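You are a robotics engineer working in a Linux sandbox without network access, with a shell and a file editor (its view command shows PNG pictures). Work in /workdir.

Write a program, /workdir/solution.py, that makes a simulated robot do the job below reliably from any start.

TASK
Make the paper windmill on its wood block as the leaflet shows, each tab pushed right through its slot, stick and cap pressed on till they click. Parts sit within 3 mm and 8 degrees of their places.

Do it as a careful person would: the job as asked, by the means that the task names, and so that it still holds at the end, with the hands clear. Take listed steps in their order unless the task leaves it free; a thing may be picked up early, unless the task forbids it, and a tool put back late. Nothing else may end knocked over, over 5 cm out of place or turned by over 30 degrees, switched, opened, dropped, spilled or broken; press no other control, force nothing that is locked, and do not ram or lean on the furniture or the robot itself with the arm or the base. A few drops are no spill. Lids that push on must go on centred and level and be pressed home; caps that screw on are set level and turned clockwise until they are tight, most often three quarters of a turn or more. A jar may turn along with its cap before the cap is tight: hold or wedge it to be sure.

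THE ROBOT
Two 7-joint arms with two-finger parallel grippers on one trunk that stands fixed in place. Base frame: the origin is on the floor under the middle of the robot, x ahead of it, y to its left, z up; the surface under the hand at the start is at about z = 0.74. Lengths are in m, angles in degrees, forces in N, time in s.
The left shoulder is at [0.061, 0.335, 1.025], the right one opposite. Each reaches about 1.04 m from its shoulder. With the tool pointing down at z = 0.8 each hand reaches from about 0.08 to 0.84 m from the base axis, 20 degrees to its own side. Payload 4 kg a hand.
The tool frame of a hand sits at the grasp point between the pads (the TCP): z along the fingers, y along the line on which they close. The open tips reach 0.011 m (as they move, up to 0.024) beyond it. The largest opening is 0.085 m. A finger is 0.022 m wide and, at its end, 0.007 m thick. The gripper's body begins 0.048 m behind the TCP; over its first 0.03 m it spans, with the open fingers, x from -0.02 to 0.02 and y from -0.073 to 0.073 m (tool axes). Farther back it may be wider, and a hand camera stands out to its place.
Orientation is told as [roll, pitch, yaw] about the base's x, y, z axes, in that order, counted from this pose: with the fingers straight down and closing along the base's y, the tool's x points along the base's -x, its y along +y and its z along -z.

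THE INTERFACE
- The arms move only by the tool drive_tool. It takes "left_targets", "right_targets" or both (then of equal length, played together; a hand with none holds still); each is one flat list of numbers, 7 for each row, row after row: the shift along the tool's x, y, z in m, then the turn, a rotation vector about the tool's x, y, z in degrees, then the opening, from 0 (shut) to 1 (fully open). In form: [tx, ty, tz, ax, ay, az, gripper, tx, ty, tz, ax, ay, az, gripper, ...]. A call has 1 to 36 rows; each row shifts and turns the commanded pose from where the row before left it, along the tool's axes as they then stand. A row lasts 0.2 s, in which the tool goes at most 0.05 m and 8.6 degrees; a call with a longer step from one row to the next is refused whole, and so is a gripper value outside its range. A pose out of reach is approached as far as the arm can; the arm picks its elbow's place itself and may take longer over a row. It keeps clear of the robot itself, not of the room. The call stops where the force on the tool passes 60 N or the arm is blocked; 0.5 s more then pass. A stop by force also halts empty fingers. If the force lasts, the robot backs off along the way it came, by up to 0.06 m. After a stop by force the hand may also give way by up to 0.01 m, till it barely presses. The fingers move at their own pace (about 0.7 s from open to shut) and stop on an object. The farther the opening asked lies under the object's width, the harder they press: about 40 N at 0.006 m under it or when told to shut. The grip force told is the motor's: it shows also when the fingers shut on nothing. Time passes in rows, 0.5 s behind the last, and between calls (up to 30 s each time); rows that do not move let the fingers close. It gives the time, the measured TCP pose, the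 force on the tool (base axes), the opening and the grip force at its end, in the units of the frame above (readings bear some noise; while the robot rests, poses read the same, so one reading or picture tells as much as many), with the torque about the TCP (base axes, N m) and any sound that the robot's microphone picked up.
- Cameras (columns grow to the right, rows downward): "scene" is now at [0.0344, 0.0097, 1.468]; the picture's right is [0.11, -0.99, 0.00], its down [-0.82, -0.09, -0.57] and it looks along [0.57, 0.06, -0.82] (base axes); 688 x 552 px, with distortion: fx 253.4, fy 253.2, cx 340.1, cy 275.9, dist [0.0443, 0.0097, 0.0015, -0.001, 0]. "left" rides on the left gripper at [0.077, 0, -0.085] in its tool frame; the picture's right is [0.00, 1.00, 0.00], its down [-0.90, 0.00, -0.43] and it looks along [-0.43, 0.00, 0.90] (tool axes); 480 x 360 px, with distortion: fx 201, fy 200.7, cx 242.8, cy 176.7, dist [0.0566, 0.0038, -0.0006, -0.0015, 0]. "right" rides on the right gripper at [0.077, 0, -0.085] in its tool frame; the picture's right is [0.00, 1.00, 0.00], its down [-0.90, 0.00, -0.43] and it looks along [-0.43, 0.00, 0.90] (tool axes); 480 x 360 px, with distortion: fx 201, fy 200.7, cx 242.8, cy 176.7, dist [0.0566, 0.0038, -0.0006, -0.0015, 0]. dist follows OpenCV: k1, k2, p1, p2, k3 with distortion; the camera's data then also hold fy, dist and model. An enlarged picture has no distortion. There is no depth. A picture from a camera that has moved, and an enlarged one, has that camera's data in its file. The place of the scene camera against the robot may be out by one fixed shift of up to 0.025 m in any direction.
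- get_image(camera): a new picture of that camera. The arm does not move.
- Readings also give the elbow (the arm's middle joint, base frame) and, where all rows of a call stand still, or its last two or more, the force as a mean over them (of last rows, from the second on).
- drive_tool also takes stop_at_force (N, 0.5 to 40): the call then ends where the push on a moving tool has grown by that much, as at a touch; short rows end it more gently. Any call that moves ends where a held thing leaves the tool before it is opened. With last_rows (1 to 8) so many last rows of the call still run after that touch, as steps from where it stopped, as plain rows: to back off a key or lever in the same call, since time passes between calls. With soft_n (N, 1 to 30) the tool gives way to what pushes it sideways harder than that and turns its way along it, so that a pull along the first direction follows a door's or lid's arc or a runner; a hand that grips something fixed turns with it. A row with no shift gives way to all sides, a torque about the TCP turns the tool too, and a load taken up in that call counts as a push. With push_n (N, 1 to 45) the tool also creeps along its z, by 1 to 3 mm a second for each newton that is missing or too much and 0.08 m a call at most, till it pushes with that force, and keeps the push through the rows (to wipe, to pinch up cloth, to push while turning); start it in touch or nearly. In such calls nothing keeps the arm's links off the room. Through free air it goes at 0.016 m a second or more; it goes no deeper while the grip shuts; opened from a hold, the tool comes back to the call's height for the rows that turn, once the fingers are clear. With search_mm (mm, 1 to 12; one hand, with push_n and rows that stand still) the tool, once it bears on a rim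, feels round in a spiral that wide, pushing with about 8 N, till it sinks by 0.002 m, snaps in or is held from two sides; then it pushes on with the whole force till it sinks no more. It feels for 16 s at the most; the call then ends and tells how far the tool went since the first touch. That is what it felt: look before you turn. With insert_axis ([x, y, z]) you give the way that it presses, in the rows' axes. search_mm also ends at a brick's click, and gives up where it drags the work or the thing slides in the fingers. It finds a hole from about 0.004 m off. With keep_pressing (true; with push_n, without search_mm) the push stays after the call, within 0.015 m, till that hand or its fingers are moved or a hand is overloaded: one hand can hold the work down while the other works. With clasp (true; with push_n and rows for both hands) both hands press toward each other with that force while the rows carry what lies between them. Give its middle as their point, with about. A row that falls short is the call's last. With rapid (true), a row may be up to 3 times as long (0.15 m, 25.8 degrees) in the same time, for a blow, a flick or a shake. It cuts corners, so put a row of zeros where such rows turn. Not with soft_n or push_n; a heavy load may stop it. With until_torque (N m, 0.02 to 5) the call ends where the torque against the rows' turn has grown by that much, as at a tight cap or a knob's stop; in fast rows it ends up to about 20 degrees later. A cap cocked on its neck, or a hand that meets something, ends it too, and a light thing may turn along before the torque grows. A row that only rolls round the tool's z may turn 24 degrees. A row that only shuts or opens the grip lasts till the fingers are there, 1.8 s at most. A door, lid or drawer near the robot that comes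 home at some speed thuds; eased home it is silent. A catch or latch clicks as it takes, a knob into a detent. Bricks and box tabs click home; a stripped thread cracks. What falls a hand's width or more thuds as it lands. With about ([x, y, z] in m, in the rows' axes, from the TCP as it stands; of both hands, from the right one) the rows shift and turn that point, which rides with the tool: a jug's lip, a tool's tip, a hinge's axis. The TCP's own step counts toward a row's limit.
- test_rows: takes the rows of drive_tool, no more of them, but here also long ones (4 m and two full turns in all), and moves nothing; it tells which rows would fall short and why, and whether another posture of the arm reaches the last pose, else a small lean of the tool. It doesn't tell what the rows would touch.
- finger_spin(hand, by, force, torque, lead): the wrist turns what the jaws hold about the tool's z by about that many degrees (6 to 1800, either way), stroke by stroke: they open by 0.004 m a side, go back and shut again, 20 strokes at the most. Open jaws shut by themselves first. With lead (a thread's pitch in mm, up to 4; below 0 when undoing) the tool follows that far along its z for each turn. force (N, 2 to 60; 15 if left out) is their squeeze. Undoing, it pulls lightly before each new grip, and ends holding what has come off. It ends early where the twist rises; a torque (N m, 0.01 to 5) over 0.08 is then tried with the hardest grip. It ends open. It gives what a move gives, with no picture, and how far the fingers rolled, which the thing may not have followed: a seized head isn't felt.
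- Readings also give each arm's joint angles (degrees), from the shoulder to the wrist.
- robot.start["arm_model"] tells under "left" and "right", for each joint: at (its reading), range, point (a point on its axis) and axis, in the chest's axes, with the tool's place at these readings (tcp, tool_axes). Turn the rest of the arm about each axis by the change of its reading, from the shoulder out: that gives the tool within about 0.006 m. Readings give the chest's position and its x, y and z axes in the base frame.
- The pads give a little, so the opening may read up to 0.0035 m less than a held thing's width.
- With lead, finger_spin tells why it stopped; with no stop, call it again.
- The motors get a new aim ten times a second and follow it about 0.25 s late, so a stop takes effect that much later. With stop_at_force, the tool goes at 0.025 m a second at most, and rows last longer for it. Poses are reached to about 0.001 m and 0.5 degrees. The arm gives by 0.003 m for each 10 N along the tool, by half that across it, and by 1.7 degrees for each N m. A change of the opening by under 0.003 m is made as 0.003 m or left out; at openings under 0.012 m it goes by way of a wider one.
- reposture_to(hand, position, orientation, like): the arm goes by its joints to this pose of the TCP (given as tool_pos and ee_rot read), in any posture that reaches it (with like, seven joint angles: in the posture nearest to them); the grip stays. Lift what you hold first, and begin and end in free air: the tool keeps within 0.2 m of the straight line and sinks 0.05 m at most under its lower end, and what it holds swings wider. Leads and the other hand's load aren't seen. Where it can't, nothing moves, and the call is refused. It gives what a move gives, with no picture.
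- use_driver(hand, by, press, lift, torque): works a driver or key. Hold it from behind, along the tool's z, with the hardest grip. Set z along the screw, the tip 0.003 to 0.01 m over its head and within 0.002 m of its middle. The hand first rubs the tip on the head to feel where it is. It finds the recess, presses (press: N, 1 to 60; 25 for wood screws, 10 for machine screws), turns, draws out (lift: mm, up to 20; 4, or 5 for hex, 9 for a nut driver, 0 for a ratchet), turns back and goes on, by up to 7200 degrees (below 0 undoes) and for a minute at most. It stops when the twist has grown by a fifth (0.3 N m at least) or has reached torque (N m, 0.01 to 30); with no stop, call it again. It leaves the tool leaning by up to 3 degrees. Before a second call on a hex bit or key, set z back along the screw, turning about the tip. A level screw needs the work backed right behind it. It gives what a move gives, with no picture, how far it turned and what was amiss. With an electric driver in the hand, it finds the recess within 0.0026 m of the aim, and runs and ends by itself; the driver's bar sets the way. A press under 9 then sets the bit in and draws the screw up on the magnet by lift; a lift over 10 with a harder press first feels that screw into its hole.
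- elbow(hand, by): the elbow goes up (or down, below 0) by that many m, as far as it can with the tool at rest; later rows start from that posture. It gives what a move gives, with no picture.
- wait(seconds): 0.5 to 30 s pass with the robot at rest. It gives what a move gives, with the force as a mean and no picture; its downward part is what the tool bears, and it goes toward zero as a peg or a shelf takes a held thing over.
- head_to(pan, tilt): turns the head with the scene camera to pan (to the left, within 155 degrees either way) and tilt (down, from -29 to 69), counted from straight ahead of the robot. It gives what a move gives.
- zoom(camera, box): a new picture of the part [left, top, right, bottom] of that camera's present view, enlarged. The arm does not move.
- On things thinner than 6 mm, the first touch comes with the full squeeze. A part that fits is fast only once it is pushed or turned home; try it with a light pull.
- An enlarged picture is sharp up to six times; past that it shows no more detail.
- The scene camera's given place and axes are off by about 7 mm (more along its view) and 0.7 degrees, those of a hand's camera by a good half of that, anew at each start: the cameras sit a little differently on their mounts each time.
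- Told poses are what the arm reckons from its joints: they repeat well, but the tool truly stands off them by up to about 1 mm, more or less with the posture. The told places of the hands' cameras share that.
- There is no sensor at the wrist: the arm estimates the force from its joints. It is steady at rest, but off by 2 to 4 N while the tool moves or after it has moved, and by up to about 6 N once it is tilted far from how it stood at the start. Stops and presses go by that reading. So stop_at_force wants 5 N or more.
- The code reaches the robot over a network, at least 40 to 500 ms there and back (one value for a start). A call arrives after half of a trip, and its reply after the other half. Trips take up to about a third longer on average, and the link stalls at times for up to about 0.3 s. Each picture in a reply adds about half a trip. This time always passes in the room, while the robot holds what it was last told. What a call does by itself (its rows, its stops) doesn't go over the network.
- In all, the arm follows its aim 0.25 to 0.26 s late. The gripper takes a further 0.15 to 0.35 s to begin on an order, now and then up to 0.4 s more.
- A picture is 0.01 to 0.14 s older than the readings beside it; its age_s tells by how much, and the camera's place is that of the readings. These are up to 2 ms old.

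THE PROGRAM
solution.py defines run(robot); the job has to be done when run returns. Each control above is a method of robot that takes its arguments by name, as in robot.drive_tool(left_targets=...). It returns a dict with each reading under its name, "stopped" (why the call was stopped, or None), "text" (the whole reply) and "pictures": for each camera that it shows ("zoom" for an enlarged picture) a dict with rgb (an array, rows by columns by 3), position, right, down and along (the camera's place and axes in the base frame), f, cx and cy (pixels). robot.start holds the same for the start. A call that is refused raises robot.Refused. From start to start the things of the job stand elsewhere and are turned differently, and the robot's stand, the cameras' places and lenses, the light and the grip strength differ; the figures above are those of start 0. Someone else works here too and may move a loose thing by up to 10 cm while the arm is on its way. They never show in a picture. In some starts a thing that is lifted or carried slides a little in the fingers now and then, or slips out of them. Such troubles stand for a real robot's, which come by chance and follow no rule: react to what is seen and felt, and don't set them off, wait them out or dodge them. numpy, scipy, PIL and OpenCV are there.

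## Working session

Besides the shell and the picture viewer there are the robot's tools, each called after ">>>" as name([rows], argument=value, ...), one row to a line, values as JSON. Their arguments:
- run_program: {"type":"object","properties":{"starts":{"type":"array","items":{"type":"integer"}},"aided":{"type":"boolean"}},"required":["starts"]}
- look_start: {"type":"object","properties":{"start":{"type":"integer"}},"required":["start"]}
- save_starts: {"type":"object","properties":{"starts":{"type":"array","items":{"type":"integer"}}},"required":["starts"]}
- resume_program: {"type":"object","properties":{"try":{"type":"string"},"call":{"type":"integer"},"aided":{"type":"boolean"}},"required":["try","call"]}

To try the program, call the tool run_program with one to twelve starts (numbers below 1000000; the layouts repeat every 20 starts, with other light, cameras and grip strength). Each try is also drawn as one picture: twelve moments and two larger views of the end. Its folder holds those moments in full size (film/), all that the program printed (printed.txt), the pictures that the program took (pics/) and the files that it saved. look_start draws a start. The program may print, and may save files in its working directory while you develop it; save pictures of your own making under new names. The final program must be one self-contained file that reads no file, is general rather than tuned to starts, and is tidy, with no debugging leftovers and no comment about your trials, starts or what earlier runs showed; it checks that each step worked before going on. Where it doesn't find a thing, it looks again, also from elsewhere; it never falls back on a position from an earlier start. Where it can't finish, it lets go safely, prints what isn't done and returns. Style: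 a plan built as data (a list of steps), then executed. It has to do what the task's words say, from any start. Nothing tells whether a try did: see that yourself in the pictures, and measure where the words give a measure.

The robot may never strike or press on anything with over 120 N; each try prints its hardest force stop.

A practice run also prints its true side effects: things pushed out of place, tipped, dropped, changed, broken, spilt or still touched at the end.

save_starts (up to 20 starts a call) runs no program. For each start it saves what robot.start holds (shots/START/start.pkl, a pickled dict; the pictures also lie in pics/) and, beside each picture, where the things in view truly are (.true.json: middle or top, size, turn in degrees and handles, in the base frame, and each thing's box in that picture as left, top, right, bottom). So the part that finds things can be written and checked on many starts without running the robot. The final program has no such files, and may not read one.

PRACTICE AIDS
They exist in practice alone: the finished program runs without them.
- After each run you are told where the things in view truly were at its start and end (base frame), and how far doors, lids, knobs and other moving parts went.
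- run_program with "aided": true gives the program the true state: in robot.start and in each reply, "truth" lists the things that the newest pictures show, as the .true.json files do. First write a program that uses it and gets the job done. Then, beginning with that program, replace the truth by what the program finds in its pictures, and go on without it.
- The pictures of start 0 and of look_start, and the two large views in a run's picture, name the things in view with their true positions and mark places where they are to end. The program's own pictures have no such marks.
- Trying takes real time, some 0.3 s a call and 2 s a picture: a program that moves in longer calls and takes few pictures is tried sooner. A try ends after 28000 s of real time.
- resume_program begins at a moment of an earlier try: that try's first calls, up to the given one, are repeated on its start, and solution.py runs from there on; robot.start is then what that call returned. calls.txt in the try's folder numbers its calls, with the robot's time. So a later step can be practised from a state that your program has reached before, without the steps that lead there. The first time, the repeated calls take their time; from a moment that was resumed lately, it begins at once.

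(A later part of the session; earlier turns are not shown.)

```bash
cd /workdir; cat dev/mk.sh; wc -l src/*.py dev/dbg.py dev/t1.py; cat src/a_head.py src/b_core.py
```

```text
#!/bin/bash
# mk.sh TAIL [job.pkl|-] [FIRST] [LAST] -> solution.py with debug hooks
cd /workdir
cat src/*.py dev/dbg.py > solution.py
if [ -f "$2" ]; then echo "BLOB='$(base64 -w0 $2)'" >> solution.py; else echo "BLOB=None" >> solution.py; fi
echo "FIRST,LAST=${3:-0},${4:-99}" >> solution.py
cat $1 >> solution.py
python3 -m pyflakes solution.py 2>/dev/null | grep -v 'imported but' ; python3 -c "compile(open('/workdir/solution.py').read(),'s','exec')"
   15 src/a_head.py
  519 src/b_core.py
  333 src/c_vision.py
  402 src/d_job.py
   90 src/e_card.py
  270 src/f_fold.py
   68 src/z_plan.py
   59 dev/dbg.py
   11 dev/t1.py
 1767 total
"""Build the paper windmill on its wood block, in the order of the leaflet.

Lengths are in millimetres, angles in degrees and forces in newtons, in the robot's base frame unless said otherwise.
"""
import re
from collections import namedtuple
from functools import lru_cache
from itertools import product

import cv2
import numpy as np
from scipy import ndimage
from scipy.optimize import least_squares, minimize
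from scipy.spatial.transform import Rotation


# ---------------------------------------------------------------- geometry

UP = np.array([0.0, 0.0, 1.0])
DOWNWARD = np.diag([-1.0, 1.0, -1.0])

# A hand's pose: the point midway between the fingertips, the tool's axes as columns, and the opening.
Pose = namedtuple("Pose", "tip rot gap")
# A thing's place: a point of it and its axes as columns.
Frame = namedtuple("Frame", "origin axes")
Box = namedtuple("Box", "frame half")


class Failed(Exception):
    """A step did not work."""


def vec(*values):
    return np.array(values, float)


def unit(v):
    return v / np.linalg.norm(v)


def polar(angle):
    return vec(np.cos(np.radians(angle)), np.sin(np.radians(angle)))


def heading(azimuth):
    return np.append(polar(azimuth), 0.0)


def azimuth_of(v):
    return np.degrees(np.arctan2(v[1], v[0]))


def wrap(angle, period=360.0):
    return (angle + period / 2) % period - period / 2


def turned(rotvec):
    return Rotation.from_rotvec(rotvec, degrees=True).as_matrix()


def rotvec_of(matrix):
    return Rotation.from_matrix(matrix).as_rotvec(degrees=True)


def flat(v):
    return vec(v[0], v[1], 0.0)


def at_height(v, z):
    return vec(v[0], v[1], z)


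def attitude(azimuth, lean, camera=180.0):
    """Tool axes of a hand whose wrist leans towards `azimuth`; its camera is `camera` degrees round from there."""
    return turned(heading(azimuth + 90) * lean) @ turned(UP * (azimuth + camera + 180)) @ DOWNWARD


def swing_and_twist(rot):
    """Split tool axes into the lean from the vertical and the roll of the wrist."""
    axis = np.cross(UP, -rot[:, 2])
    size = np.linalg.norm(axis)
    swing = axis / max(size, 1e-9) * np.degrees(np.arctan2(size, -rot[2, 2]))
    return swing, azimuth_of((turned(-swing) @ rot @ DOWNWARD)[:, 0])


def between(a, b, count, laps=0):
    """`count` even steps from pose a to pose b; the wrist rolls the short way plus so many full laps."""
    (swing0, twist0), (swing1, twist1) = swing_and_twist(a.rot), swing_and_twist(b.rot)
    roll = wrap(twist1 - twist0) + 360 * laps
    return [Pose(a.tip + s * (b.tip - a.tip),
                 turned(swing0 + s * (swing1 - swing0)) @ turned(UP * (twist0 + s * roll)) @ DOWNWARD,
                 a.gap + s * (b.gap - a.gap)) for s in np.arange(1, count + 1) / count]


def subdivided(start, poses, step, turn, laps=0):
    """The poses with enough in between that none is over `step` mm and `turn` degrees from the one before."""
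    fine = []
    for before, after in zip([start, *poses], poses):
        probe = [before, *between(before, after, 12, laps)]
        need = max(max(np.linalg.norm(b.tip - a.tip) / step, np.linalg.norm(tcp_of(b) - tcp_of(a)) / 47,
                       np.linalg.norm(rotvec_of(a.rot.T @ b.rot)) / turn) for a, b in zip(probe, probe[1:]))
        fine += between(before, after, max(1, int(np.ceil(12 * need - 0.02))), laps)
    return fine


def finger_reach(gap):
    """How far the fingertips stand beyond the TCP."""
    return np.sqrt(57.15 ** 2 - (gap / 2 - 5.2) ** 2) - 32.6


def tcp_of(pose):
    return pose.tip - pose.rot[:, 2] * finger_reach(pose.gap)


def shifted(pose, by):
    return pose._replace(tip=pose.tip + by)


def drawn_back(pose, by):
    return shifted(pose, -by * pose.rot[:, 2])


def opened(pose, gap):
    """The same hand with another opening."""
    return Pose(tcp_of(pose) + pose.rot[:, 2] * finger_reach(gap), pose.rot, gap)


def level_frame(origin, azimuth):
    return Frame(origin, turned(UP * azimuth))


def within(frame, u, v, z=0.0):
    return frame.origin + frame.axes @ vec(u, v, z)


def relative(frame, points):
    return (points - frame.origin) @ frame.axes


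def facing(frame):
    return azimuth_of(frame.axes[:, 0])


def carried(thing, before, after):
    """Where a held thing is once the hand has gone from one pose to another."""
    turn = after.rot @ before.rot.T
    return Frame(after.tip + turn @ (thing.origin - before.tip), turn @ thing.axes)


def carrying(pose, thing, goal):
    """The pose that brings a thing, held in the given pose, to `goal`."""
    turn = goal.axes @ thing.axes.T
    return Pose(goal.origin + turn @ (pose.tip - thing.origin), turn @ pose.rot, pose.gap)


def outline(pose):
    """Points on the surface of the fingers, the gripper's body and its camera."""
    finger = [(0, 0), (7, 0), (0, 6), (13, 7), (0, 13), (13, 14), (0, 21), (13, 22), (0, 30), (16, 32), (30, 44), (42, 62)]
    points = [(x, side * (pose.gap / 2 + out), -back) for side in (-1, 1) for x in (-11, -4, 4, 11) for out, back in finger]
    points += product((-20, 20), np.linspace(-73, 73, 9), (-72, -88, -102))
    points += [(*42 * polar(angle), -back) for angle in range(0, 360, 30) for back in range(102, 320, 24)]
    points += product((-55, 65, 82, 100), (-22, 0, 22), (-104, -125, -145))
    return pose.tip + np.array(points) @ pose.rot.T


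def clearance(pose, boxes):
    """The least distance from the hand to any of the boxes; below 0 where they overlap."""
    points, least = outline(pose), np.inf
    for box in boxes:
        beyond = np.abs(relative(box.frame, points)) - box.half
        least = min(least, (np.linalg.norm(np.maximum(beyond, 0), axis=1) + np.minimum(beyond.max(1), 0)).min())
    return least


# ---------------------------------------------------------------- the robot

class View:
    """A picture with the place of its camera; `mount` corrects that place by a shift and a turn in tool axes."""

    def __init__(self, picture, tool=np.eye(3), mount=np.zeros(6)):
        self.picture, self.tool, self.mount = picture, tool, mount
        self.rgb = picture["rgb"]
        self.origin = 1000 * np.asarray(picture["position"]) + tool @ mount[:3]
        self.axes = turned(tool @ mount[3:]) @ np.column_stack([picture[k] for k in ("right", "down", "along")])
        self.matrix = np.array([[picture["f"], 0, picture["cx"]],
                                [0, picture.get("fy", picture["f"]), picture["cy"]], [0, 0, 1.0]])
        self.lens = np.asarray(picture.get("dist", np.zeros(5)), float)

    def remounted(self, mount):
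        return View(self.picture, self.tool, mount)

    def project(self, points):
        local = (np.asarray(points) - self.origin) @ self.axes
        x, y = (local[..., i] / np.maximum(local[..., 2], 1e-3) for i in (0, 1))
        k1, k2, p1, p2, k3 = self.lens
        r2 = x * x + y * y
        radial = 1 + r2 * (k1 + r2 * (k2 + r2 * k3))
        bent = np.stack([x * radial + 2 * p1 * x * y + p2 * (r2 + 2 * x * x),
                         y * radial + 2 * p2 * x * y + p1 * (r2 + 2 * y * y)], -1)
        return bent * np.diag(self.matrix)[:2] + self.matrix[:2, 2]

    def ray(self, pixel):
        x, y = cv2.undistortPoints(np.array([[pixel]], float), self.matrix, self.lens)[0, 0]
        return unit(self.axes @ vec(x, y, 1))

    def towards(self, point, z):
        """Where the line of sight through `point` meets the level z."""
        sight = point - self.origin
        return self.origin + sight * (z - self.origin[2]) / sight[2]

    def plan(self, centre, half, grain, axes=np.eye(3)):
        return Plan(self, centre, half, grain, axes)


class Plan:
    """A picture redrawn to scale on a plane: columns run along axes[:, 0], rows along axes[:, 1]."""

    def __init__(self, view, centre, half, grain, axes):
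        self.centre, self.grain, self.axes = centre, grain, axes
        self.middle = np.round(np.broadcast_to(half, 2) / grain).astype(int)
        self.x, self.y = np.meshgrid(*(np.arange(-n, n + 1) * grain for n in self.middle))
        pixels = view.project(centre + self.x[..., None] * axes[:, 0] + self.y[..., None] * axes[:, 1])
        pixels = np.clip(pixels, -10, 1e4).astype(np.float32)
        self.rgb = cv2.remap(view.rgb.astype(np.float32), pixels, None, cv2.INTER_LINEAR, borderMode=cv2.BORDER_REPLICATE)
        self.seen = ((pixels >= 0) & (pixels <= np.array(view.rgb.shape[1::-1]) - 1)).all(-1)

    def point(self, column, row):
        return self.centre + self.axes[:, :2] @ ((vec(column, row) - self.middle) * self.grain)


class Link:
    """The robot's controls, with its latest readings and the clicks it has heard."""

    def __init__(self, robot):
        self.robot, self.readings, self.clicks = robot, dict(robot.start), 0

    def call(self, control, **arguments):
        try:
            reply = getattr(self.robot, control)(**arguments)
        except self.robot.Refused as refusal:
            raise Failed(f"{control} was refused: {refusal}") from None
        self.readings.update(reply)
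        heard = " ".join(line for line in reply["text"].splitlines() if line.startswith("heard"))
        self.clicks += heard.count("click") + heard.count("snap")
        return reply


STEADY_ENOUGH = 0.16


class Joints:
    """Kinematics of one arm, to foresee how well it follows a path."""

    def __init__(self, start, side):
        model, chest = start["arm_model"][side], np.array(start["chest position"])
        self.home, self.limits = np.array(model["at"]), np.array(model["range"])
        self.points, self.axes = 1000 * (np.array(model["point"]) + chest), np.array(model["axis"])
        self.tcp, self.rot = 1000 * (np.array(model["tcp"]) + chest), np.array(model["tool_axes"]).T
        self.left_bound = np.inf

    def forward(self, angles):
        rot, shift, points, axes = np.eye(3), np.zeros(3), [], []
        for point, axis, turn in zip(self.points, self.axes, turned(self.axes * (angles - self.home)[:, None])):
            points.append(rot @ point + shift)
            axes.append(rot @ axis)
            shift, rot = shift + rot @ (point - turn @ point), rot @ turn
        return rot @ self.tcp + shift, rot @ self.rot, np.array(points), np.array(axes)

    def jacobian(self, angles):
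        tcp, _, points, axes = self.forward(angles)
        return np.r_[np.cross(axes, tcp - points).T / 300, axes.T]

    def steadiness(self, angles):
        """How far a posture is from a straight wrist or another singular one, in which the arm neither moves nor feels well."""
        return min(np.linalg.svd(self.jacobian(angles), compute_uv=False)[-1], abs(angles[5]) / 140)

    def swings(self, angles, pose):
        """Other postures for the same pose, with the elbow swung either way; the nearest come first."""
        sides = []
        for sign in (1, -1):
            track, way = [angles], sign * np.linalg.svd(self.jacobian(angles))[2][-1]
            for _ in range(16):
                spare = np.linalg.svd(self.jacobian(track[-1]))[2][-1]
                way = spare * np.sign(spare @ way)
                track += self.follow(track[-1] + 9 * way, [pose])
            sides.append(track[1:])
        return [posture for pair in zip(*sides) for posture in pair]

    def room(self, angles):
        """How far, in degrees, a posture is from the joints' limits, a stretched elbow and the bound on the left."""
        to_limits = np.minimum(angles - self.limits[:, 0], self.limits[:, 1] - angles) - vec(10, 0, 10, 0, 15, 0, 10)
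        return min(to_limits.min(), angles[3] - 15, (self.left_bound - self.forward(angles)[2][3:, 1].max()) / 3)

    def follow(self, angles, poses, elbow_up=False):
        """The joint angles at each of the poses, as they come with least motion; cut short at a pose out of reach."""
        track = []
        for pose in poses:
            goal = tcp_of(pose)
            for attempt in range(10):
                tcp, rot, points, axes = self.forward(angles)
                error = np.r_[(goal - tcp) / 300, np.radians(rotvec_of(pose.rot @ rot.T))]
                if attempt and np.linalg.norm(error) < 0.004:
                    break
                jacobian = self.jacobian(angles)
                inverse = jacobian.T @ np.linalg.inv(jacobian @ jacobian.T + 1e-3 * np.eye(6))
                lift = np.r_[np.cross(axes[:3], points[3] - points[:3])[:, 2], 0, 0, 0, 0] / 1500 * (elbow_up and attempt == 0)
                angles = angles + np.clip(np.degrees(inverse @ (error - jacobian @ lift) + lift), -20, 20)
            else:
                break
            track.append(angles)
        return track

    def rooms_along(self, angles, poses, elbow_up=False):
        """The room at each of the poses; the way out of a tight start is not counted."""
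        rooms = np.array([self.room(q) for q in self.follow(angles, poses, elbow_up)] + [-180.0] * len(poses))[:len(poses)]
        leaving = np.logical_and.accumulate(rooms[:-1] > self.room(angles) - 2)
        return np.r_[np.where(leaving, np.maximum(rooms[:-1], 20), rooms[:-1]), rooms[-1]]

    def posture(self, goal):
        """The plain elbow-up posture for a pose, or None where it is out of reach."""
        wrist = tcp_of(goal) - 310 * goal.rot[:, 2] - self.points[1]
        angles = vec(azimuth_of(wrist) * self.axes[0, 2], 25, 0, 85, 0, 70, 0)
        tcp, rot = self.forward(angles)[:2]
        poses = between(Pose(tcp, rot, 85.0), goal, 10)
        track = self.follow(angles, poses, elbow_up=True)
        if len(track) < len(poses):
            return None
        plain = wrap(track[-1])
        flipped = wrap(plain * vec(1, 1, 1, 1, 1, -1, 1) + vec(0, 0, 0, 0, 180, 0, 180))
        return plain if self.room(plain) > min(10, self.room(flipped)) else flipped

    def ease(self, *poses):
        """The least room that the plain postures for these poses have."""
        postures = [self.posture(pose) for pose in poses]
        return min(-180.0 if q is None else self.room(q) for q in postures)


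class Hand:
    """One arm with its gripper and camera."""

    def __init__(self, link, side):
        self.link, self.side = link, side
        self.mount = np.zeros(6)
        self.gap, self.taken_at, self.pressing = 85.0, None, False
        self.joints = Joints(link.robot.start, side)

    def reading(self, name):
        return np.array(self.link.readings[f"{self.side}_{name}"], float)

    @property
    def tcp(self):
        return 1000 * self.reading("tool_pos")

    @property
    def rot(self):
        return Rotation.from_euler("xyz", self.reading("ee_rot"), degrees=True).as_matrix() @ DOWNWARD

    @property
    def angles(self):
        return self.reading("joint angles")

    @property
    def width(self):
        return 1000 * float(self.reading("grip_width"))

    @property
    def pose(self):
        return Pose(self.tcp + self.rot[:, 2] * finger_reach(self.gap), self.rot, self.gap)

    def move(self, *poses, step=45.0, turn=8.0, **options):
        """Drive through the poses in straight lines; returns why the move was stopped, or None."""
        ahead, self.pressing = subdivided(self.pose, poses, step, turn), False
        while ahead:
            rows, tcp, rot = [], self.tcp, self.rot
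            for pose in ahead[:36]:
                rows += [*(rot.T @ (tcp_of(pose) - tcp) / 1000), *rotvec_of(rot.T @ pose.rot), pose.gap / 85]
                tcp, rot, self.gap = tcp_of(pose), pose.rot, pose.gap
            stopped = self.link.call("drive_tool", **{f"{self.side}_targets": [float(x) for x in rows]}, **options)["stopped"]
            # Fingers that were only touching something come off it with a stop that means nothing.
            brushed = stopped and self.taken_at is None and re.search(r"row (\d+).*held thing left", stopped)
            if stopped and not brushed:
                return stopped
            ahead = ahead[int(brushed[1]) if brushed else 36:]
            ahead[:1] = subdivided(self.pose, ahead[:1], 47, 8.4)
        return None

    def go(self, *poses, **options):
        """Drive through the poses, which lie in free air."""
        stopped = self.move(*poses, **options)
        if stopped:
            raise Failed(f"the {self.side} hand was stopped on its way: {stopped}")

    def settle(self, goal):
        """Go to a pose nearby and come to rest there."""
        self.go(goal, goal)
        if not self.is_at(goal, 1.3):
            self.go(goal, goal)

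    def feel(self, goal, force=12.0, step=1.0):
        """Creep towards `goal`; tells whether the hand touched something."""
        return self.move(goal, step=step, stop_at_force=force) is not None

    def bear_down(self, goal, step=1.0):
        """Go slowly to `goal`, which the arm's give makes a gentle push; returns how far the hand stays above it."""
        self.go(goal, goal, step=step)
        return self.pose.tip[2] - goal.tip[2]

    def press(self, force):
        """Press straight down, and go on pressing until this hand is moved."""
        reply = self.link.call("drive_tool", **{f"{self.side}_targets": ([0.0] * 6 + [self.gap / 85]) * 8},
                               push_n=force, insert_axis=(-self.rot[2]).tolist())
        self.pressing = not reply["stopped"]

    def ease_off(self):
        self.press(1)
        self.pressing = False

    def grip(self, gap):
        self.link.call("drive_tool", **{f"{self.side}_targets": [0.0] * 6 + [gap / 85]})
        self.gap = gap

    def take(self, gap, width, what):
        """Shut the fingers on a thing of that width, and remember where it came from."""
        self.grip(gap)
        self.taken_at = self.pose
        if not self.holds(width):
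            raise Failed(f"the fingers missed {what}")

    def holds(self, width):
        return abs(self.width - width) < 3.5

    def release(self, gap):
        self.grip(gap)
        self.taken_at = None

    def rise(self, by, step=12.0):
        self.go(shifted(self.pose, UP * by), step=step)

    def ways(self, start, goal):
        """Ways from pose to pose, the wrist rolling either way: direct, and with an empty hand also by way of the upright."""
        for laps in (0, 1, -1):
            yield subdivided(start, [goal], 45, 8, laps), 0
            half = between(start, goal, 2, laps)[0]
            out = flat(half.tip - self.joints.points[1])
            upright = Pose(half.tip + unit(out) * (np.clip(np.linalg.norm(out), 400, 600) - np.linalg.norm(out)),
                           turned(-swing_and_twist(half.rot)[0]) @ half.rot, half.gap)
            roll = wrap(swing_and_twist(goal.rot)[1] - swing_and_twist(start.rot)[1]) + 360 * laps
            if abs(roll) < 350 and self.taken_at is None:
                yield subdivided(start, [upright, goal], 45, 8), 8

    def travel(self, goal, height=-np.inf):
        """Go up to `height`, across and down to `goal`, raising the elbow where the arm runs out of room."""
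        if self.is_at(goal, 1.5) and self.gap == goal.gap:
            return
        up, over = (pose._replace(tip=at_height(pose.tip, max(height, pose.tip[2]))) for pose in (self.pose, goal))
        rise = subdivided(self.pose, [up], 45, 8) if height > self.pose.tip[2] + 2 else []
        sink = subdivided(over, [goal, goal], 45, 8)
        enough = np.clip(self.joints.ease(goal) - 5, -2, 8)
        ahead = max(((min(self.joints.rooms_along(self.angles, rise + way + sink, True).min(), 20) - len(way) / 4 - cost, rise + way + sink)
                     for way, cost in self.ways(up, over)), key=lambda rating: rating[0])[1]
        raised = False
        while ahead:
            easy = np.logical_and.accumulate(self.joints.rooms_along(self.angles, ahead) > enough).sum()
            count = len(ahead) if easy == len(ahead) <= 24 else min(easy - 3, 16)
            if count > 0:
                self.go(*ahead[:count], step=47, turn=8.4)
                ahead, raised = ahead[count:], False
            elif raised:
                break
            else:
                self.link.call("elbow", hand=self.side, by=0.2)
                raised = True
        if not self.is_at(goal):
            self.rearrange(goal, height)

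    def is_at(self, pose, within_mm=4.0):
        turn = np.linalg.norm(rotvec_of(self.rot @ pose.rot.T))
        return np.linalg.norm(self.pose.tip - pose.tip) < within_mm and turn < within_mm / 2

    def rearrange(self, goal, height):
        """Go to `goal` by the joints, which gets the arm out of an awkward posture."""
        up, over = (pose._replace(tip=at_height(pose.tip, max(height + 50, pose.tip[2])), gap=self.gap) for pose in (self.pose, goal))
        like = self.joints.posture(over)
        if like is None:
            raise Failed(f"a pose is out of the {self.side} hand's reach")
        self.move(up)
        self.reposture(over, like)
        self.move(goal, goal)
        if not self.is_at(goal):
            raise Failed(f"the {self.side} hand did not get to where it was sent")

    def reposture(self, pose, like):
        self.link.call("reposture_to", hand=self.side, position=(tcp_of(pose) / 1000).tolist(), like=like.tolist(),
                       orientation=Rotation.from_matrix(pose.rot @ DOWNWARD).as_euler("xyz", degrees=True).tolist())

    def brace_for(self, *poses):
        """Swing the elbow, if need be, so that the arm passes no singular posture on its way through these poses."""
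        joints, ahead = self.joints, subdivided(self.pose, poses, 30, 4)

        def merit(angles):
            track = joints.follow(angles, ahead)
            if len(track) < len(ahead) or min(map(joints.room, track)) < 5:
                return 0.0
            return min(STEADY_ENOUGH, *map(joints.steadiness, track))

        present = self.angles
        best = max([present, *joints.swings(present, self.pose)], key=merit)
        note("brace", present, merit(present), best, merit(best))
        if best is not present:
            self.reposture(self.pose, best)

    def snap(self):
        return View(self.link.call("get_image", camera=self.side)["pictures"][self.side], self.rot, self.mount)

    def look(self, centre, radius):
        """An enlarged picture of the ball of that radius round `centre`."""
        eye, axes = self.eye(self.pose)
        lens = self.link.robot.start["pictures"][self.side]
        local = (centre - eye) @ axes
        middle = local[:2] / local[2] * lens["f"] + vec(lens["cx"], lens["cy"])
        half = np.clip(lens["f"] * radius * np.linalg.norm(local) / local[2] ** 2, 30, 180) * vec(4 / 3, 1)
        middle = np.clip(middle, half, vec(480, 360) - half)
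        box = np.round(np.r_[middle - half, middle + half]).astype(int).tolist()
        return View(self.link.call("zoom", camera=self.side, box=box)["pictures"]["zoom"], self.rot, self.mount)

    def eye(self, pose):
        """The place and axes of the camera with the hand in that pose."""
        axes = np.column_stack([(0, 1, 0), (-0.903, 0, -0.43), (-0.43, 0, 0.903)])
        return tcp_of(pose) + pose.rot @ (vec(77, 0, -85) + self.mount[:3]), pose.rot @ axes

    def viewpoint(self, eye, rot, gap=85.0):
        """The pose with these tool axes that puts the camera at `eye`."""
        pose = Pose(np.zeros(3), rot, gap)
        return shifted(pose, eye - self.eye(pose)[0])
```

```bash
cd /workdir; cat src/c_vision.py
```

```text
# ---------------------------------------------------------------- the kit

# The card, in its own axes: u runs from the middle along the cut of a vane, v is a quarter turn on.
SLOT_AT, SLOT_HALF = (20.0, 10.7), (4.6, 8.1)
CHECKER_CORNERS = [(23.5, 23.5), (23.45, 70.3), (70.4, 23.5)]
VANE_HINGE, VANE_LENGTH, CARD_THICK, CARD_CORNER, CHECKER = 43.8, 35.9, 1.0, 139.5, 46.9
# Regions of it, by their least and greatest (u, v), and the angle of a vane whose tab is right through.
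STRIP, TIP, SHUT_ANGLE = ((5, -41), (125, -3)), ((82, 3), (122, 58)), 80.0

# The stick, along its length from the middle, and the handle, along its length from the end with the pegs.
STICK_HALF, STICK_THICK, STICK_HOLES, STICK_PIN, PIN_LENGTH = (74.6, 9.0), 2.3, (18.0, 58.0), -61.75, 34.7
HANDLE_PEGS, PEG_HEIGHT = (11.7, 51.7), 5.0

# The board's fixtures, from the middle of the card on its pad: name, middle and half sizes.
BOARD_TOP, TABLE_TOP, BLOCK_TOP = -25.0, -36.0, 15.0
FIXTURES = [((0, -120, -30.5), (170, 420, 5.5), 0), ((0, 0, -13), (52, 52, 12), 45), ((0, -300, -5), (24, 85, 20), 0),
            ((-54, 165, -19), (4, 20, 6), 0), ((49.5, 165, -19), (4, 20, 6), 0),
            ((0, 240, -21), (2, 2, 5), 0), ((-70, 240, -21), (2, 2, 5), 0)]

# `bare` is how much of a part's foot the fingers leave free.
Kind = namedtuple("Kind", "name width height bare")
BEAD, CAP = Kind("bead", 18.0, 12.0, 2.0), Kind("cap", 16.0, 18.0, 4.0)
# How high above the stick the second bead and the cap come to rest.
BEAD_REST, CAP_REST = BEAD.height + CARD_THICK, 2 * BEAD.height + CARD_THICK

# A bead or the cap as seen: its middle, and whether it is "upright", "upside down" or "lying" along an azimuth.
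Part = namedtuple("Part", "kind middle stance azimuth")


def quarter_turned(frame, quarters):
    return Frame(frame.origin, frame.axes @ turned(UP * 90 * quarters))


def ridge_of(vane_angle):
    """Where the hinge between a vane and its tip is, as (u, z)."""
    return vec(VANE_HINGE, 0) + VANE_LENGTH * polar(vane_angle)


def tip_plane(vane, vane_angle, tip_angle):
    """The frame of a tip with both hinges at these angles; its points keep the (u, v) that they have on the flat card."""
    slope = vane_angle + tip_angle
    u, z = ridge_of(vane_angle) - (VANE_HINGE + VANE_LENGTH) * polar(slope)
    return Frame(within(vane, u, 0, z), vane.axes @ turned(vec(0, -slope, 0)))


def turned_nearest(card, azimuth):
    """The same card, counted from the vane that points most nearly that way."""
    return quarter_turned(card, round(wrap(azimuth - facing(card)) / 90))


# ---------------------------------------------------------------- finding things in pictures

def grid(half, grain):
    n = np.round(np.broadcast_to(half, 2) / grain).astype(int)
    return np.meshgrid(np.arange(-n[0], n[0] + 1) * grain, np.arange(-n[1], n[1] + 1) * grain)


def soft(depth, grain):
    """A shape from how deep each point lies inside it, with edges one grain wide."""
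    return np.clip(0.5 + depth / grain, 0, 1)


def peak(before, top, after):
    return (before - after) / (2 * (before - 2 * top + after) - 1e-9)


def match(view, frame, shape, half, channel, slack, grain, either_sign=False):
    """Slide a shape over the frame's plane by up to `slack`; returns its best place and the correlation there."""
    plan = view.plan(frame.origin, np.add(half, slack), grain, frame.axes)
    pattern = soft(shape(*grid(half, grain)), grain).astype(np.float32)
    if not plan.seen.any():
        return frame.origin, 0.0
    image = np.where(plan.seen, channel(plan.rgb), np.median(channel(plan.rgb)[plan.seen]))
    image = image + 1e-3 * (np.indices(image.shape).sum(0) % 2)
    scores = cv2.matchTemplate(image.astype(np.float32), pattern, cv2.TM_CCOEFF_NORMED)
    scores = np.abs(scores) if either_sign else scores
    row, column = np.unravel_index(scores.argmax(), scores.shape)
    if not (0 < row < scores.shape[0] - 1 and 0 < column < scores.shape[1] - 1):
        return frame.origin, 0.0
    place = plan.point(column + peak(*scores[row, column - 1:column + 2]) + pattern.shape[1] // 2,
                       row + peak(*scores[row - 1:row + 2, column]) + pattern.shape[0] // 2)
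    return place, scores[row, column]


def search(view, near, azimuths, shape, half, channel, slack, grain):
    """The best level frame for a shape among these azimuths, and the correlation there."""
    found = [match(view, level_frame(near, a), shape, half, channel, slack, grain) for a in azimuths]
    scores = [score for _, score in found]
    best = int(np.argmax(scores))
    fine = peak(*scores[best - 1:best + 2]) * (azimuths[1] - azimuths[0]) if 0 < best < len(scores) - 1 else 0
    return level_frame(found[best][0], azimuths[best] + fine), scores[best]


def ink(rgb):
    """1 where the picture is much less blue than the card, 0 on the card."""
    return np.clip((0.75 - rgb[..., 2] / max(np.percentile(rgb[..., 2], 80), 1)) / 0.35, 0, 1)


def red_ink(rgb):
    return np.clip((rgb[..., 0] - rgb[..., 2]) / (rgb[..., 0] + rgb[..., 2] + 10) / 0.3, 0, 1)


def brightness(rgb):
    return rgb[..., 0] / 255


def pale(rgb):
    """1 on pale wood, 0 on the board and on dark wood."""
    return np.clip((rgb[..., 1] / max(np.percentile(rgb[..., 1], 90), 1) - 0.5) / 0.3, 0, 1)


def greenness(rgb):
    return rgb[..., 1] / 255


def colour_of(kind, rgb):
    """Above 0 where the picture has the colour of a bead or of the cap."""
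    r, g, b = np.moveaxis(rgb, -1, 0)
    if kind is BEAD:
        return np.minimum((b - g) / (b + g + 15) - 0.12, (b - r) / (b + r + 15) - 0.1)
    return np.minimum((g - b) / (g + b + 15) - 0.42, g / (r + 15) - 0.5)


def slot_shape(u, v):
    return np.minimum(SLOT_HALF[0] - np.abs(u), SLOT_HALF[1] - np.abs(v))


def corner_shape(u, v):
    return np.abs(u) - np.abs(v)


def hub_shape(x, y):
    return np.max([slot_shape(u - SLOT_AT[0], v - SLOT_AT[1]) for u, v in ((x, y), (y, -x), (-x, -y), (-y, x))], 0)


def stick_shape(x, y):
    return STICK_HALF[1] - np.hypot(np.maximum(np.abs(x) - STICK_HALF[0] + STICK_HALF[1], 0), y)


def hole_shape(x, y):
    return np.hypot(x, y) - 2.2


def find_hub(view, near, slack):
    """The card's frame from its four slots, sought on the level of `near`; its turn is known up to quarter turns."""
    card, score = max((search(view, near, np.arange(0, 90, 4.5), hub_shape, 28, channel, slack, 0.8) for channel in (ink, red_ink)),
                      key=lambda found: found[1])
    return card if score > 0.5 else None


def card_marks(view, card, slack):
    """The slots and checker corners that are in view: their places on the card and in the picture."""
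    marks = []
    for quarter, spot in product(range(4), [SLOT_AT, *CHECKER_CORNERS]):
        axes = quarter_turned(card, quarter).axes
        frame = Frame(within(Frame(card.origin, axes), *spot), axes)
        if not view.plan(frame.origin, 8, 8, axes).seen.all():
            continue
        point, score = (match(view, frame, slot_shape, np.add(SLOT_HALF, 2.5), ink, slack, 0.25) if spot == SLOT_AT else
                        match(view, frame, corner_shape, 5.5, brightness, slack, 0.25, either_sign=True))
        if score > 0.75:
            marks.append((turned(UP * 90 * quarter) @ vec(*spot, 0), view.project(point)))
    return marks


def fit_card(views, guesses, calibrate=False, level=True):
    """The card's frame from pictures of it, and with `calibrate` also how the camera sits on its hand."""
    card, mount = guesses[0], views[0].mount

    def unpack(x):
        return Frame(card.origin + x[:3], turned(x[3:6] * vec(not level, not level, 1)) @ card.axes), mount + x[6:] * calibrate

    def misfit(x):
        frame, seat = unpack(x)
        errors = []
        for view, seen in zip(views, marks):
            points = frame.origin + np.array([spot for spot, _ in seen]) @ frame.axes.T
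            scale = np.linalg.norm(frame.origin - view.origin) / view.matrix[0, 0]
            errors += list((view.remounted(seat).project(points) - np.array([pixel for _, pixel in seen])).ravel() * scale)
        return np.r_[errors, x * 1e-3]

    for slack in (4.5, 2.0):
        marks = [card_marks(view, guess, slack) for view, guess in zip(views, guesses)]
        if min(map(len, marks)) < 4:
            raise Failed("too little of the card is in view")
        fit = least_squares(misfit, np.zeros(12), loss="soft_l1", f_scale=0.3)
        card, mount = unpack(fit.x)
        views, guesses = [view.remounted(mount) for view in views], [card] * len(views)
    if np.median(np.abs(fit.fun[:-12])) > 0.6:
        raise Failed("the pictures of the card do not agree")
    return card, mount


@lru_cache(maxsize=None)
def checker_pairs(region, reach):
    """Pairs of points on the card that mirror each other in an edge of its pattern; the first ones are all of one shade."""
    pairs = []
    for line, along, off, side in product(range(-1, 4), np.arange(-70, 140, 3.0), np.linspace(reach / 5, reach, 4), (1, -1)):
        shade = np.sin(np.pi * along / CHECKER) * (-1) ** line
        across = line * CHECKER + np.sign(shade) * vec(off, -off) * np.sqrt(2)
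        pair = np.column_stack([across + along, side * (across - along)]) / 2
        if abs(shade) > 0.15 and (region[0] < pair).all() and (pair < region[1]).all() and np.abs(pair).sum(1).max() < CARD_CORNER - 3:
            pairs.append(pair)
    return np.array(pairs)


def chequered(view, frame, region, reach):
    """How well a region of the card shows its pattern if it lies in that frame: 1, or -1 with the shades swapped."""
    pixels = view.project(frame.origin + checker_pairs(region, reach) @ frame.axes[:, :2].T)
    one, other = ndimage.map_coordinates(view.rgb[..., 0], pixels.T[::-1], float, order=1, cval=np.nan)
    return np.nan_to_num(np.tanh((one - other) / (one + other + 10) / 0.04)).mean()


def strips_seen(view, card, reach):
    """The same for the four strips that never fold; a quarter turn swaps their shades."""
    return np.mean([chequered(view, quarter_turned(card, quarter), STRIP, reach) * (-1) ** quarter for quarter in range(4)])


def find_wheel(view, guess, shade):
    """The frame of the card on the pin, flat or folded and perhaps a little tilted, within a quarter turn of `guess`."""
    def frame(x):
        return Frame(guess.origin + flat(x), turned(flat(x[2:])) @ turned(UP * (facing(guess) + x[4])))

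    def misfit(x, reach=2):
        return -shade * strips_seen(view, frame(x), reach)

    def fit(tilt):
        x = min((vec(0, 0, *tilt, turn) for turn in range(-90, 90, 2)), key=lambda x: misfit(x, 6))
        for reach in (6, 2):
            simplex = x + np.r_[np.zeros((1, 5)), np.eye(5)] * reach / 3
            x = minimize(misfit, x, (reach,), "Nelder-Mead", options={"initial_simplex": simplex, "xatol": 0.05, "fatol": 0.01}).x
        return x

    best = min(map(fit, ((0, 0), (3, 0), (-3, 0), (0, 3), (0, -3))), key=misfit)
    note("wheel", best, -misfit(best))
    return frame(best) if misfit(best) < -0.28 else None


def fold_angle(view, vane):
    """The angle of a vane whose tab is in its slot, from where its tip is seen; 0 if the tip is not seen there."""
    angles = np.arange(66.0, 89.0)
    scores = np.array([abs(chequered(view, tip_plane(vane, a, 149.3 - 0.52 * (a - SHUT_ANGLE)), TIP, 2.5)) for a in angles])
    return angles[scores > scores.max() - 0.04].mean() if scores.max() > 0.75 else 0.0


def fold_angles(view, wheel):
    return np.array([fold_angle(view, quarter_turned(wheel, number)) for number in range(4)])


def stands_creased(view, vane):
    """Whether the vane and its tip both stand up, ready to be rolled into the slot."""
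    best = max((abs(chequered(view, tip_plane(vane, *angles), TIP, 4)), angles) for angles in product(range(34, 62, 2), range(40, 112, 3)))
    note("creased", *best)
    return best[0] > 0.9


def find_holes(view, stick, slack):
    """The stick's frame, on its top face, from its two holes; their spacing tells how far away it is."""
    found = [match(view, Frame(within(stick, x, 0), stick.axes), hole_shape, 4.5, greenness, slack, 0.1) for x in STICK_HOLES]
    (near, far), scores = zip(*found)
    scale = (STICK_HOLES[1] - STICK_HOLES[0]) / np.linalg.norm(far - near)
    if min(scores) < 0.7 or abs(scale - 1) > 0.15:
        return None
    near, far = (view.origin + (hole - view.origin) * scale for hole in (near, far))
    return level_frame(near - unit(far - near) * STICK_HOLES[0], azimuth_of(far - near))


def find_stick(view, near, slack):
    """The stick's frame wherever it lies within `slack` of `near`; x runs from the pin to the holes."""
    stick, score = search(view, near, np.arange(0, 180, 3.0), stick_shape, np.add(STICK_HALF, 6), pale, slack, 1.2)
    if score < 0.55:
        return None
    return find_holes(view, stick, 7) or find_holes(view, quarter_turned(stick, 2), 7)


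def edge(view, frame, u, v, towards, reach, lanes):
    """Near (u, v), where the picture brightens most on a way that runs at the angle `towards` in the frame."""
    plan = view.plan(within(frame, u, v), (reach, lanes[1]), 0.1, frame.axes @ turned(UP * towards))
    profile = greenness(plan.rgb)[np.abs(plan.y[:, 0]) >= lanes[0]].mean(0)
    return plan.point(np.argmax(ndimage.gaussian_filter1d(profile, 4, order=1, mode="nearest")), plan.middle[1])


def find_handle(view, guess):
    """The frame of the handle's top at its end with the pegs; x runs along the handle."""
    def shape(x, y):
        return np.minimum(x + 12, 5 - np.abs(y))

    frame, score = search(view, within(guess, 12, 0), facing(guess) + np.arange(-15, 16, 3.0), shape, (24, 10), greenness, 30, 0.8)
    frame = Frame(edge(view, frame, -12, 0, 0, 20, (2.6, 4.2)), frame.axes)
    near, far = ((edge(view, frame, u, -5, 90, 2.5, (0, 4)) + edge(view, frame, u, 5, -90, 2.5, (0, 4))) / 2 for u in (5, 60))
    frame = level_frame(near, azimuth_of(far - near))
    return Frame(edge(view, frame, -5, 0, 0, 3, (2.6, 4.2)), frame.axes) if score > 0.7 else None


def find_pin(view, stick):
    """The foot of the pin, from the round end of the stick beside it."""
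    def shape(x, y):
        return stick_shape(x + STICK_PIN, y)

    pin, score = match(view, Frame(within(stick, STICK_PIN, 0), stick.axes), shape, (16, 13), greenness, 5, 0.15)
    return pin if score > 0.7 else None


def blobs(view, kind, near, half, grain):
    """Patches with the colour and about the size of a bead or the cap, as (middle, mask, plan), nearest first."""
    plan = view.plan(near, half, grain)
    mask = ndimage.binary_opening((colour_of(kind, plan.rgb) > 0) & plan.seen, iterations=max(1, int(0.8 / grain)))
    labels, count = ndimage.label(mask)
    found = []
    for label in range(1, count + 1):
        points = np.argwhere(labels == label)[:, ::-1]
        if 60 < len(points) * grain ** 2 < 1200:
            hull = cv2.fillConvexPoly(np.zeros(mask.shape, np.uint8), cv2.convexHull(points), 1) > 0
            found.append((plan.point(*ndimage.center_of_mass(hull)[::-1]), hull, plan))
    return sorted(found, key=lambda blob: np.linalg.norm(blob[0] - near))


def describe(view, kind, middle):
    """How a bead or the cap stands, from a picture taken straight above it."""
    found = blobs(view, kind, middle, 20, 0.15)
    if not found:
        return None
    _, hull, plan = found[0]
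    points = np.argwhere(hull)[:, ::-1].astype(np.float32)
    if hull.sum() > 0.87 * np.pi * cv2.minEnclosingCircle(points)[1] ** 2:
        row, column = ndimage.center_of_mass(hull)
        radius = np.hypot(plan.x - plan.x[0, int(column)], plan.y - plan.y[int(row), 0])
        holed = np.median(plan.rgb[radius < 1.2].sum(-1)) < 0.6 * np.median(plan.rgb[abs(radius - 5) < 1].sum(-1))
        return Part(kind, middle, "upside down" if kind is CAP and holed else "upright", 0.0)
    _, (length, breadth), azimuth = cv2.minAreaRect(points)
    return Part(kind, middle, "lying", azimuth if (length > breadth) == (kind.height > kind.width) else azimuth + 90)
```

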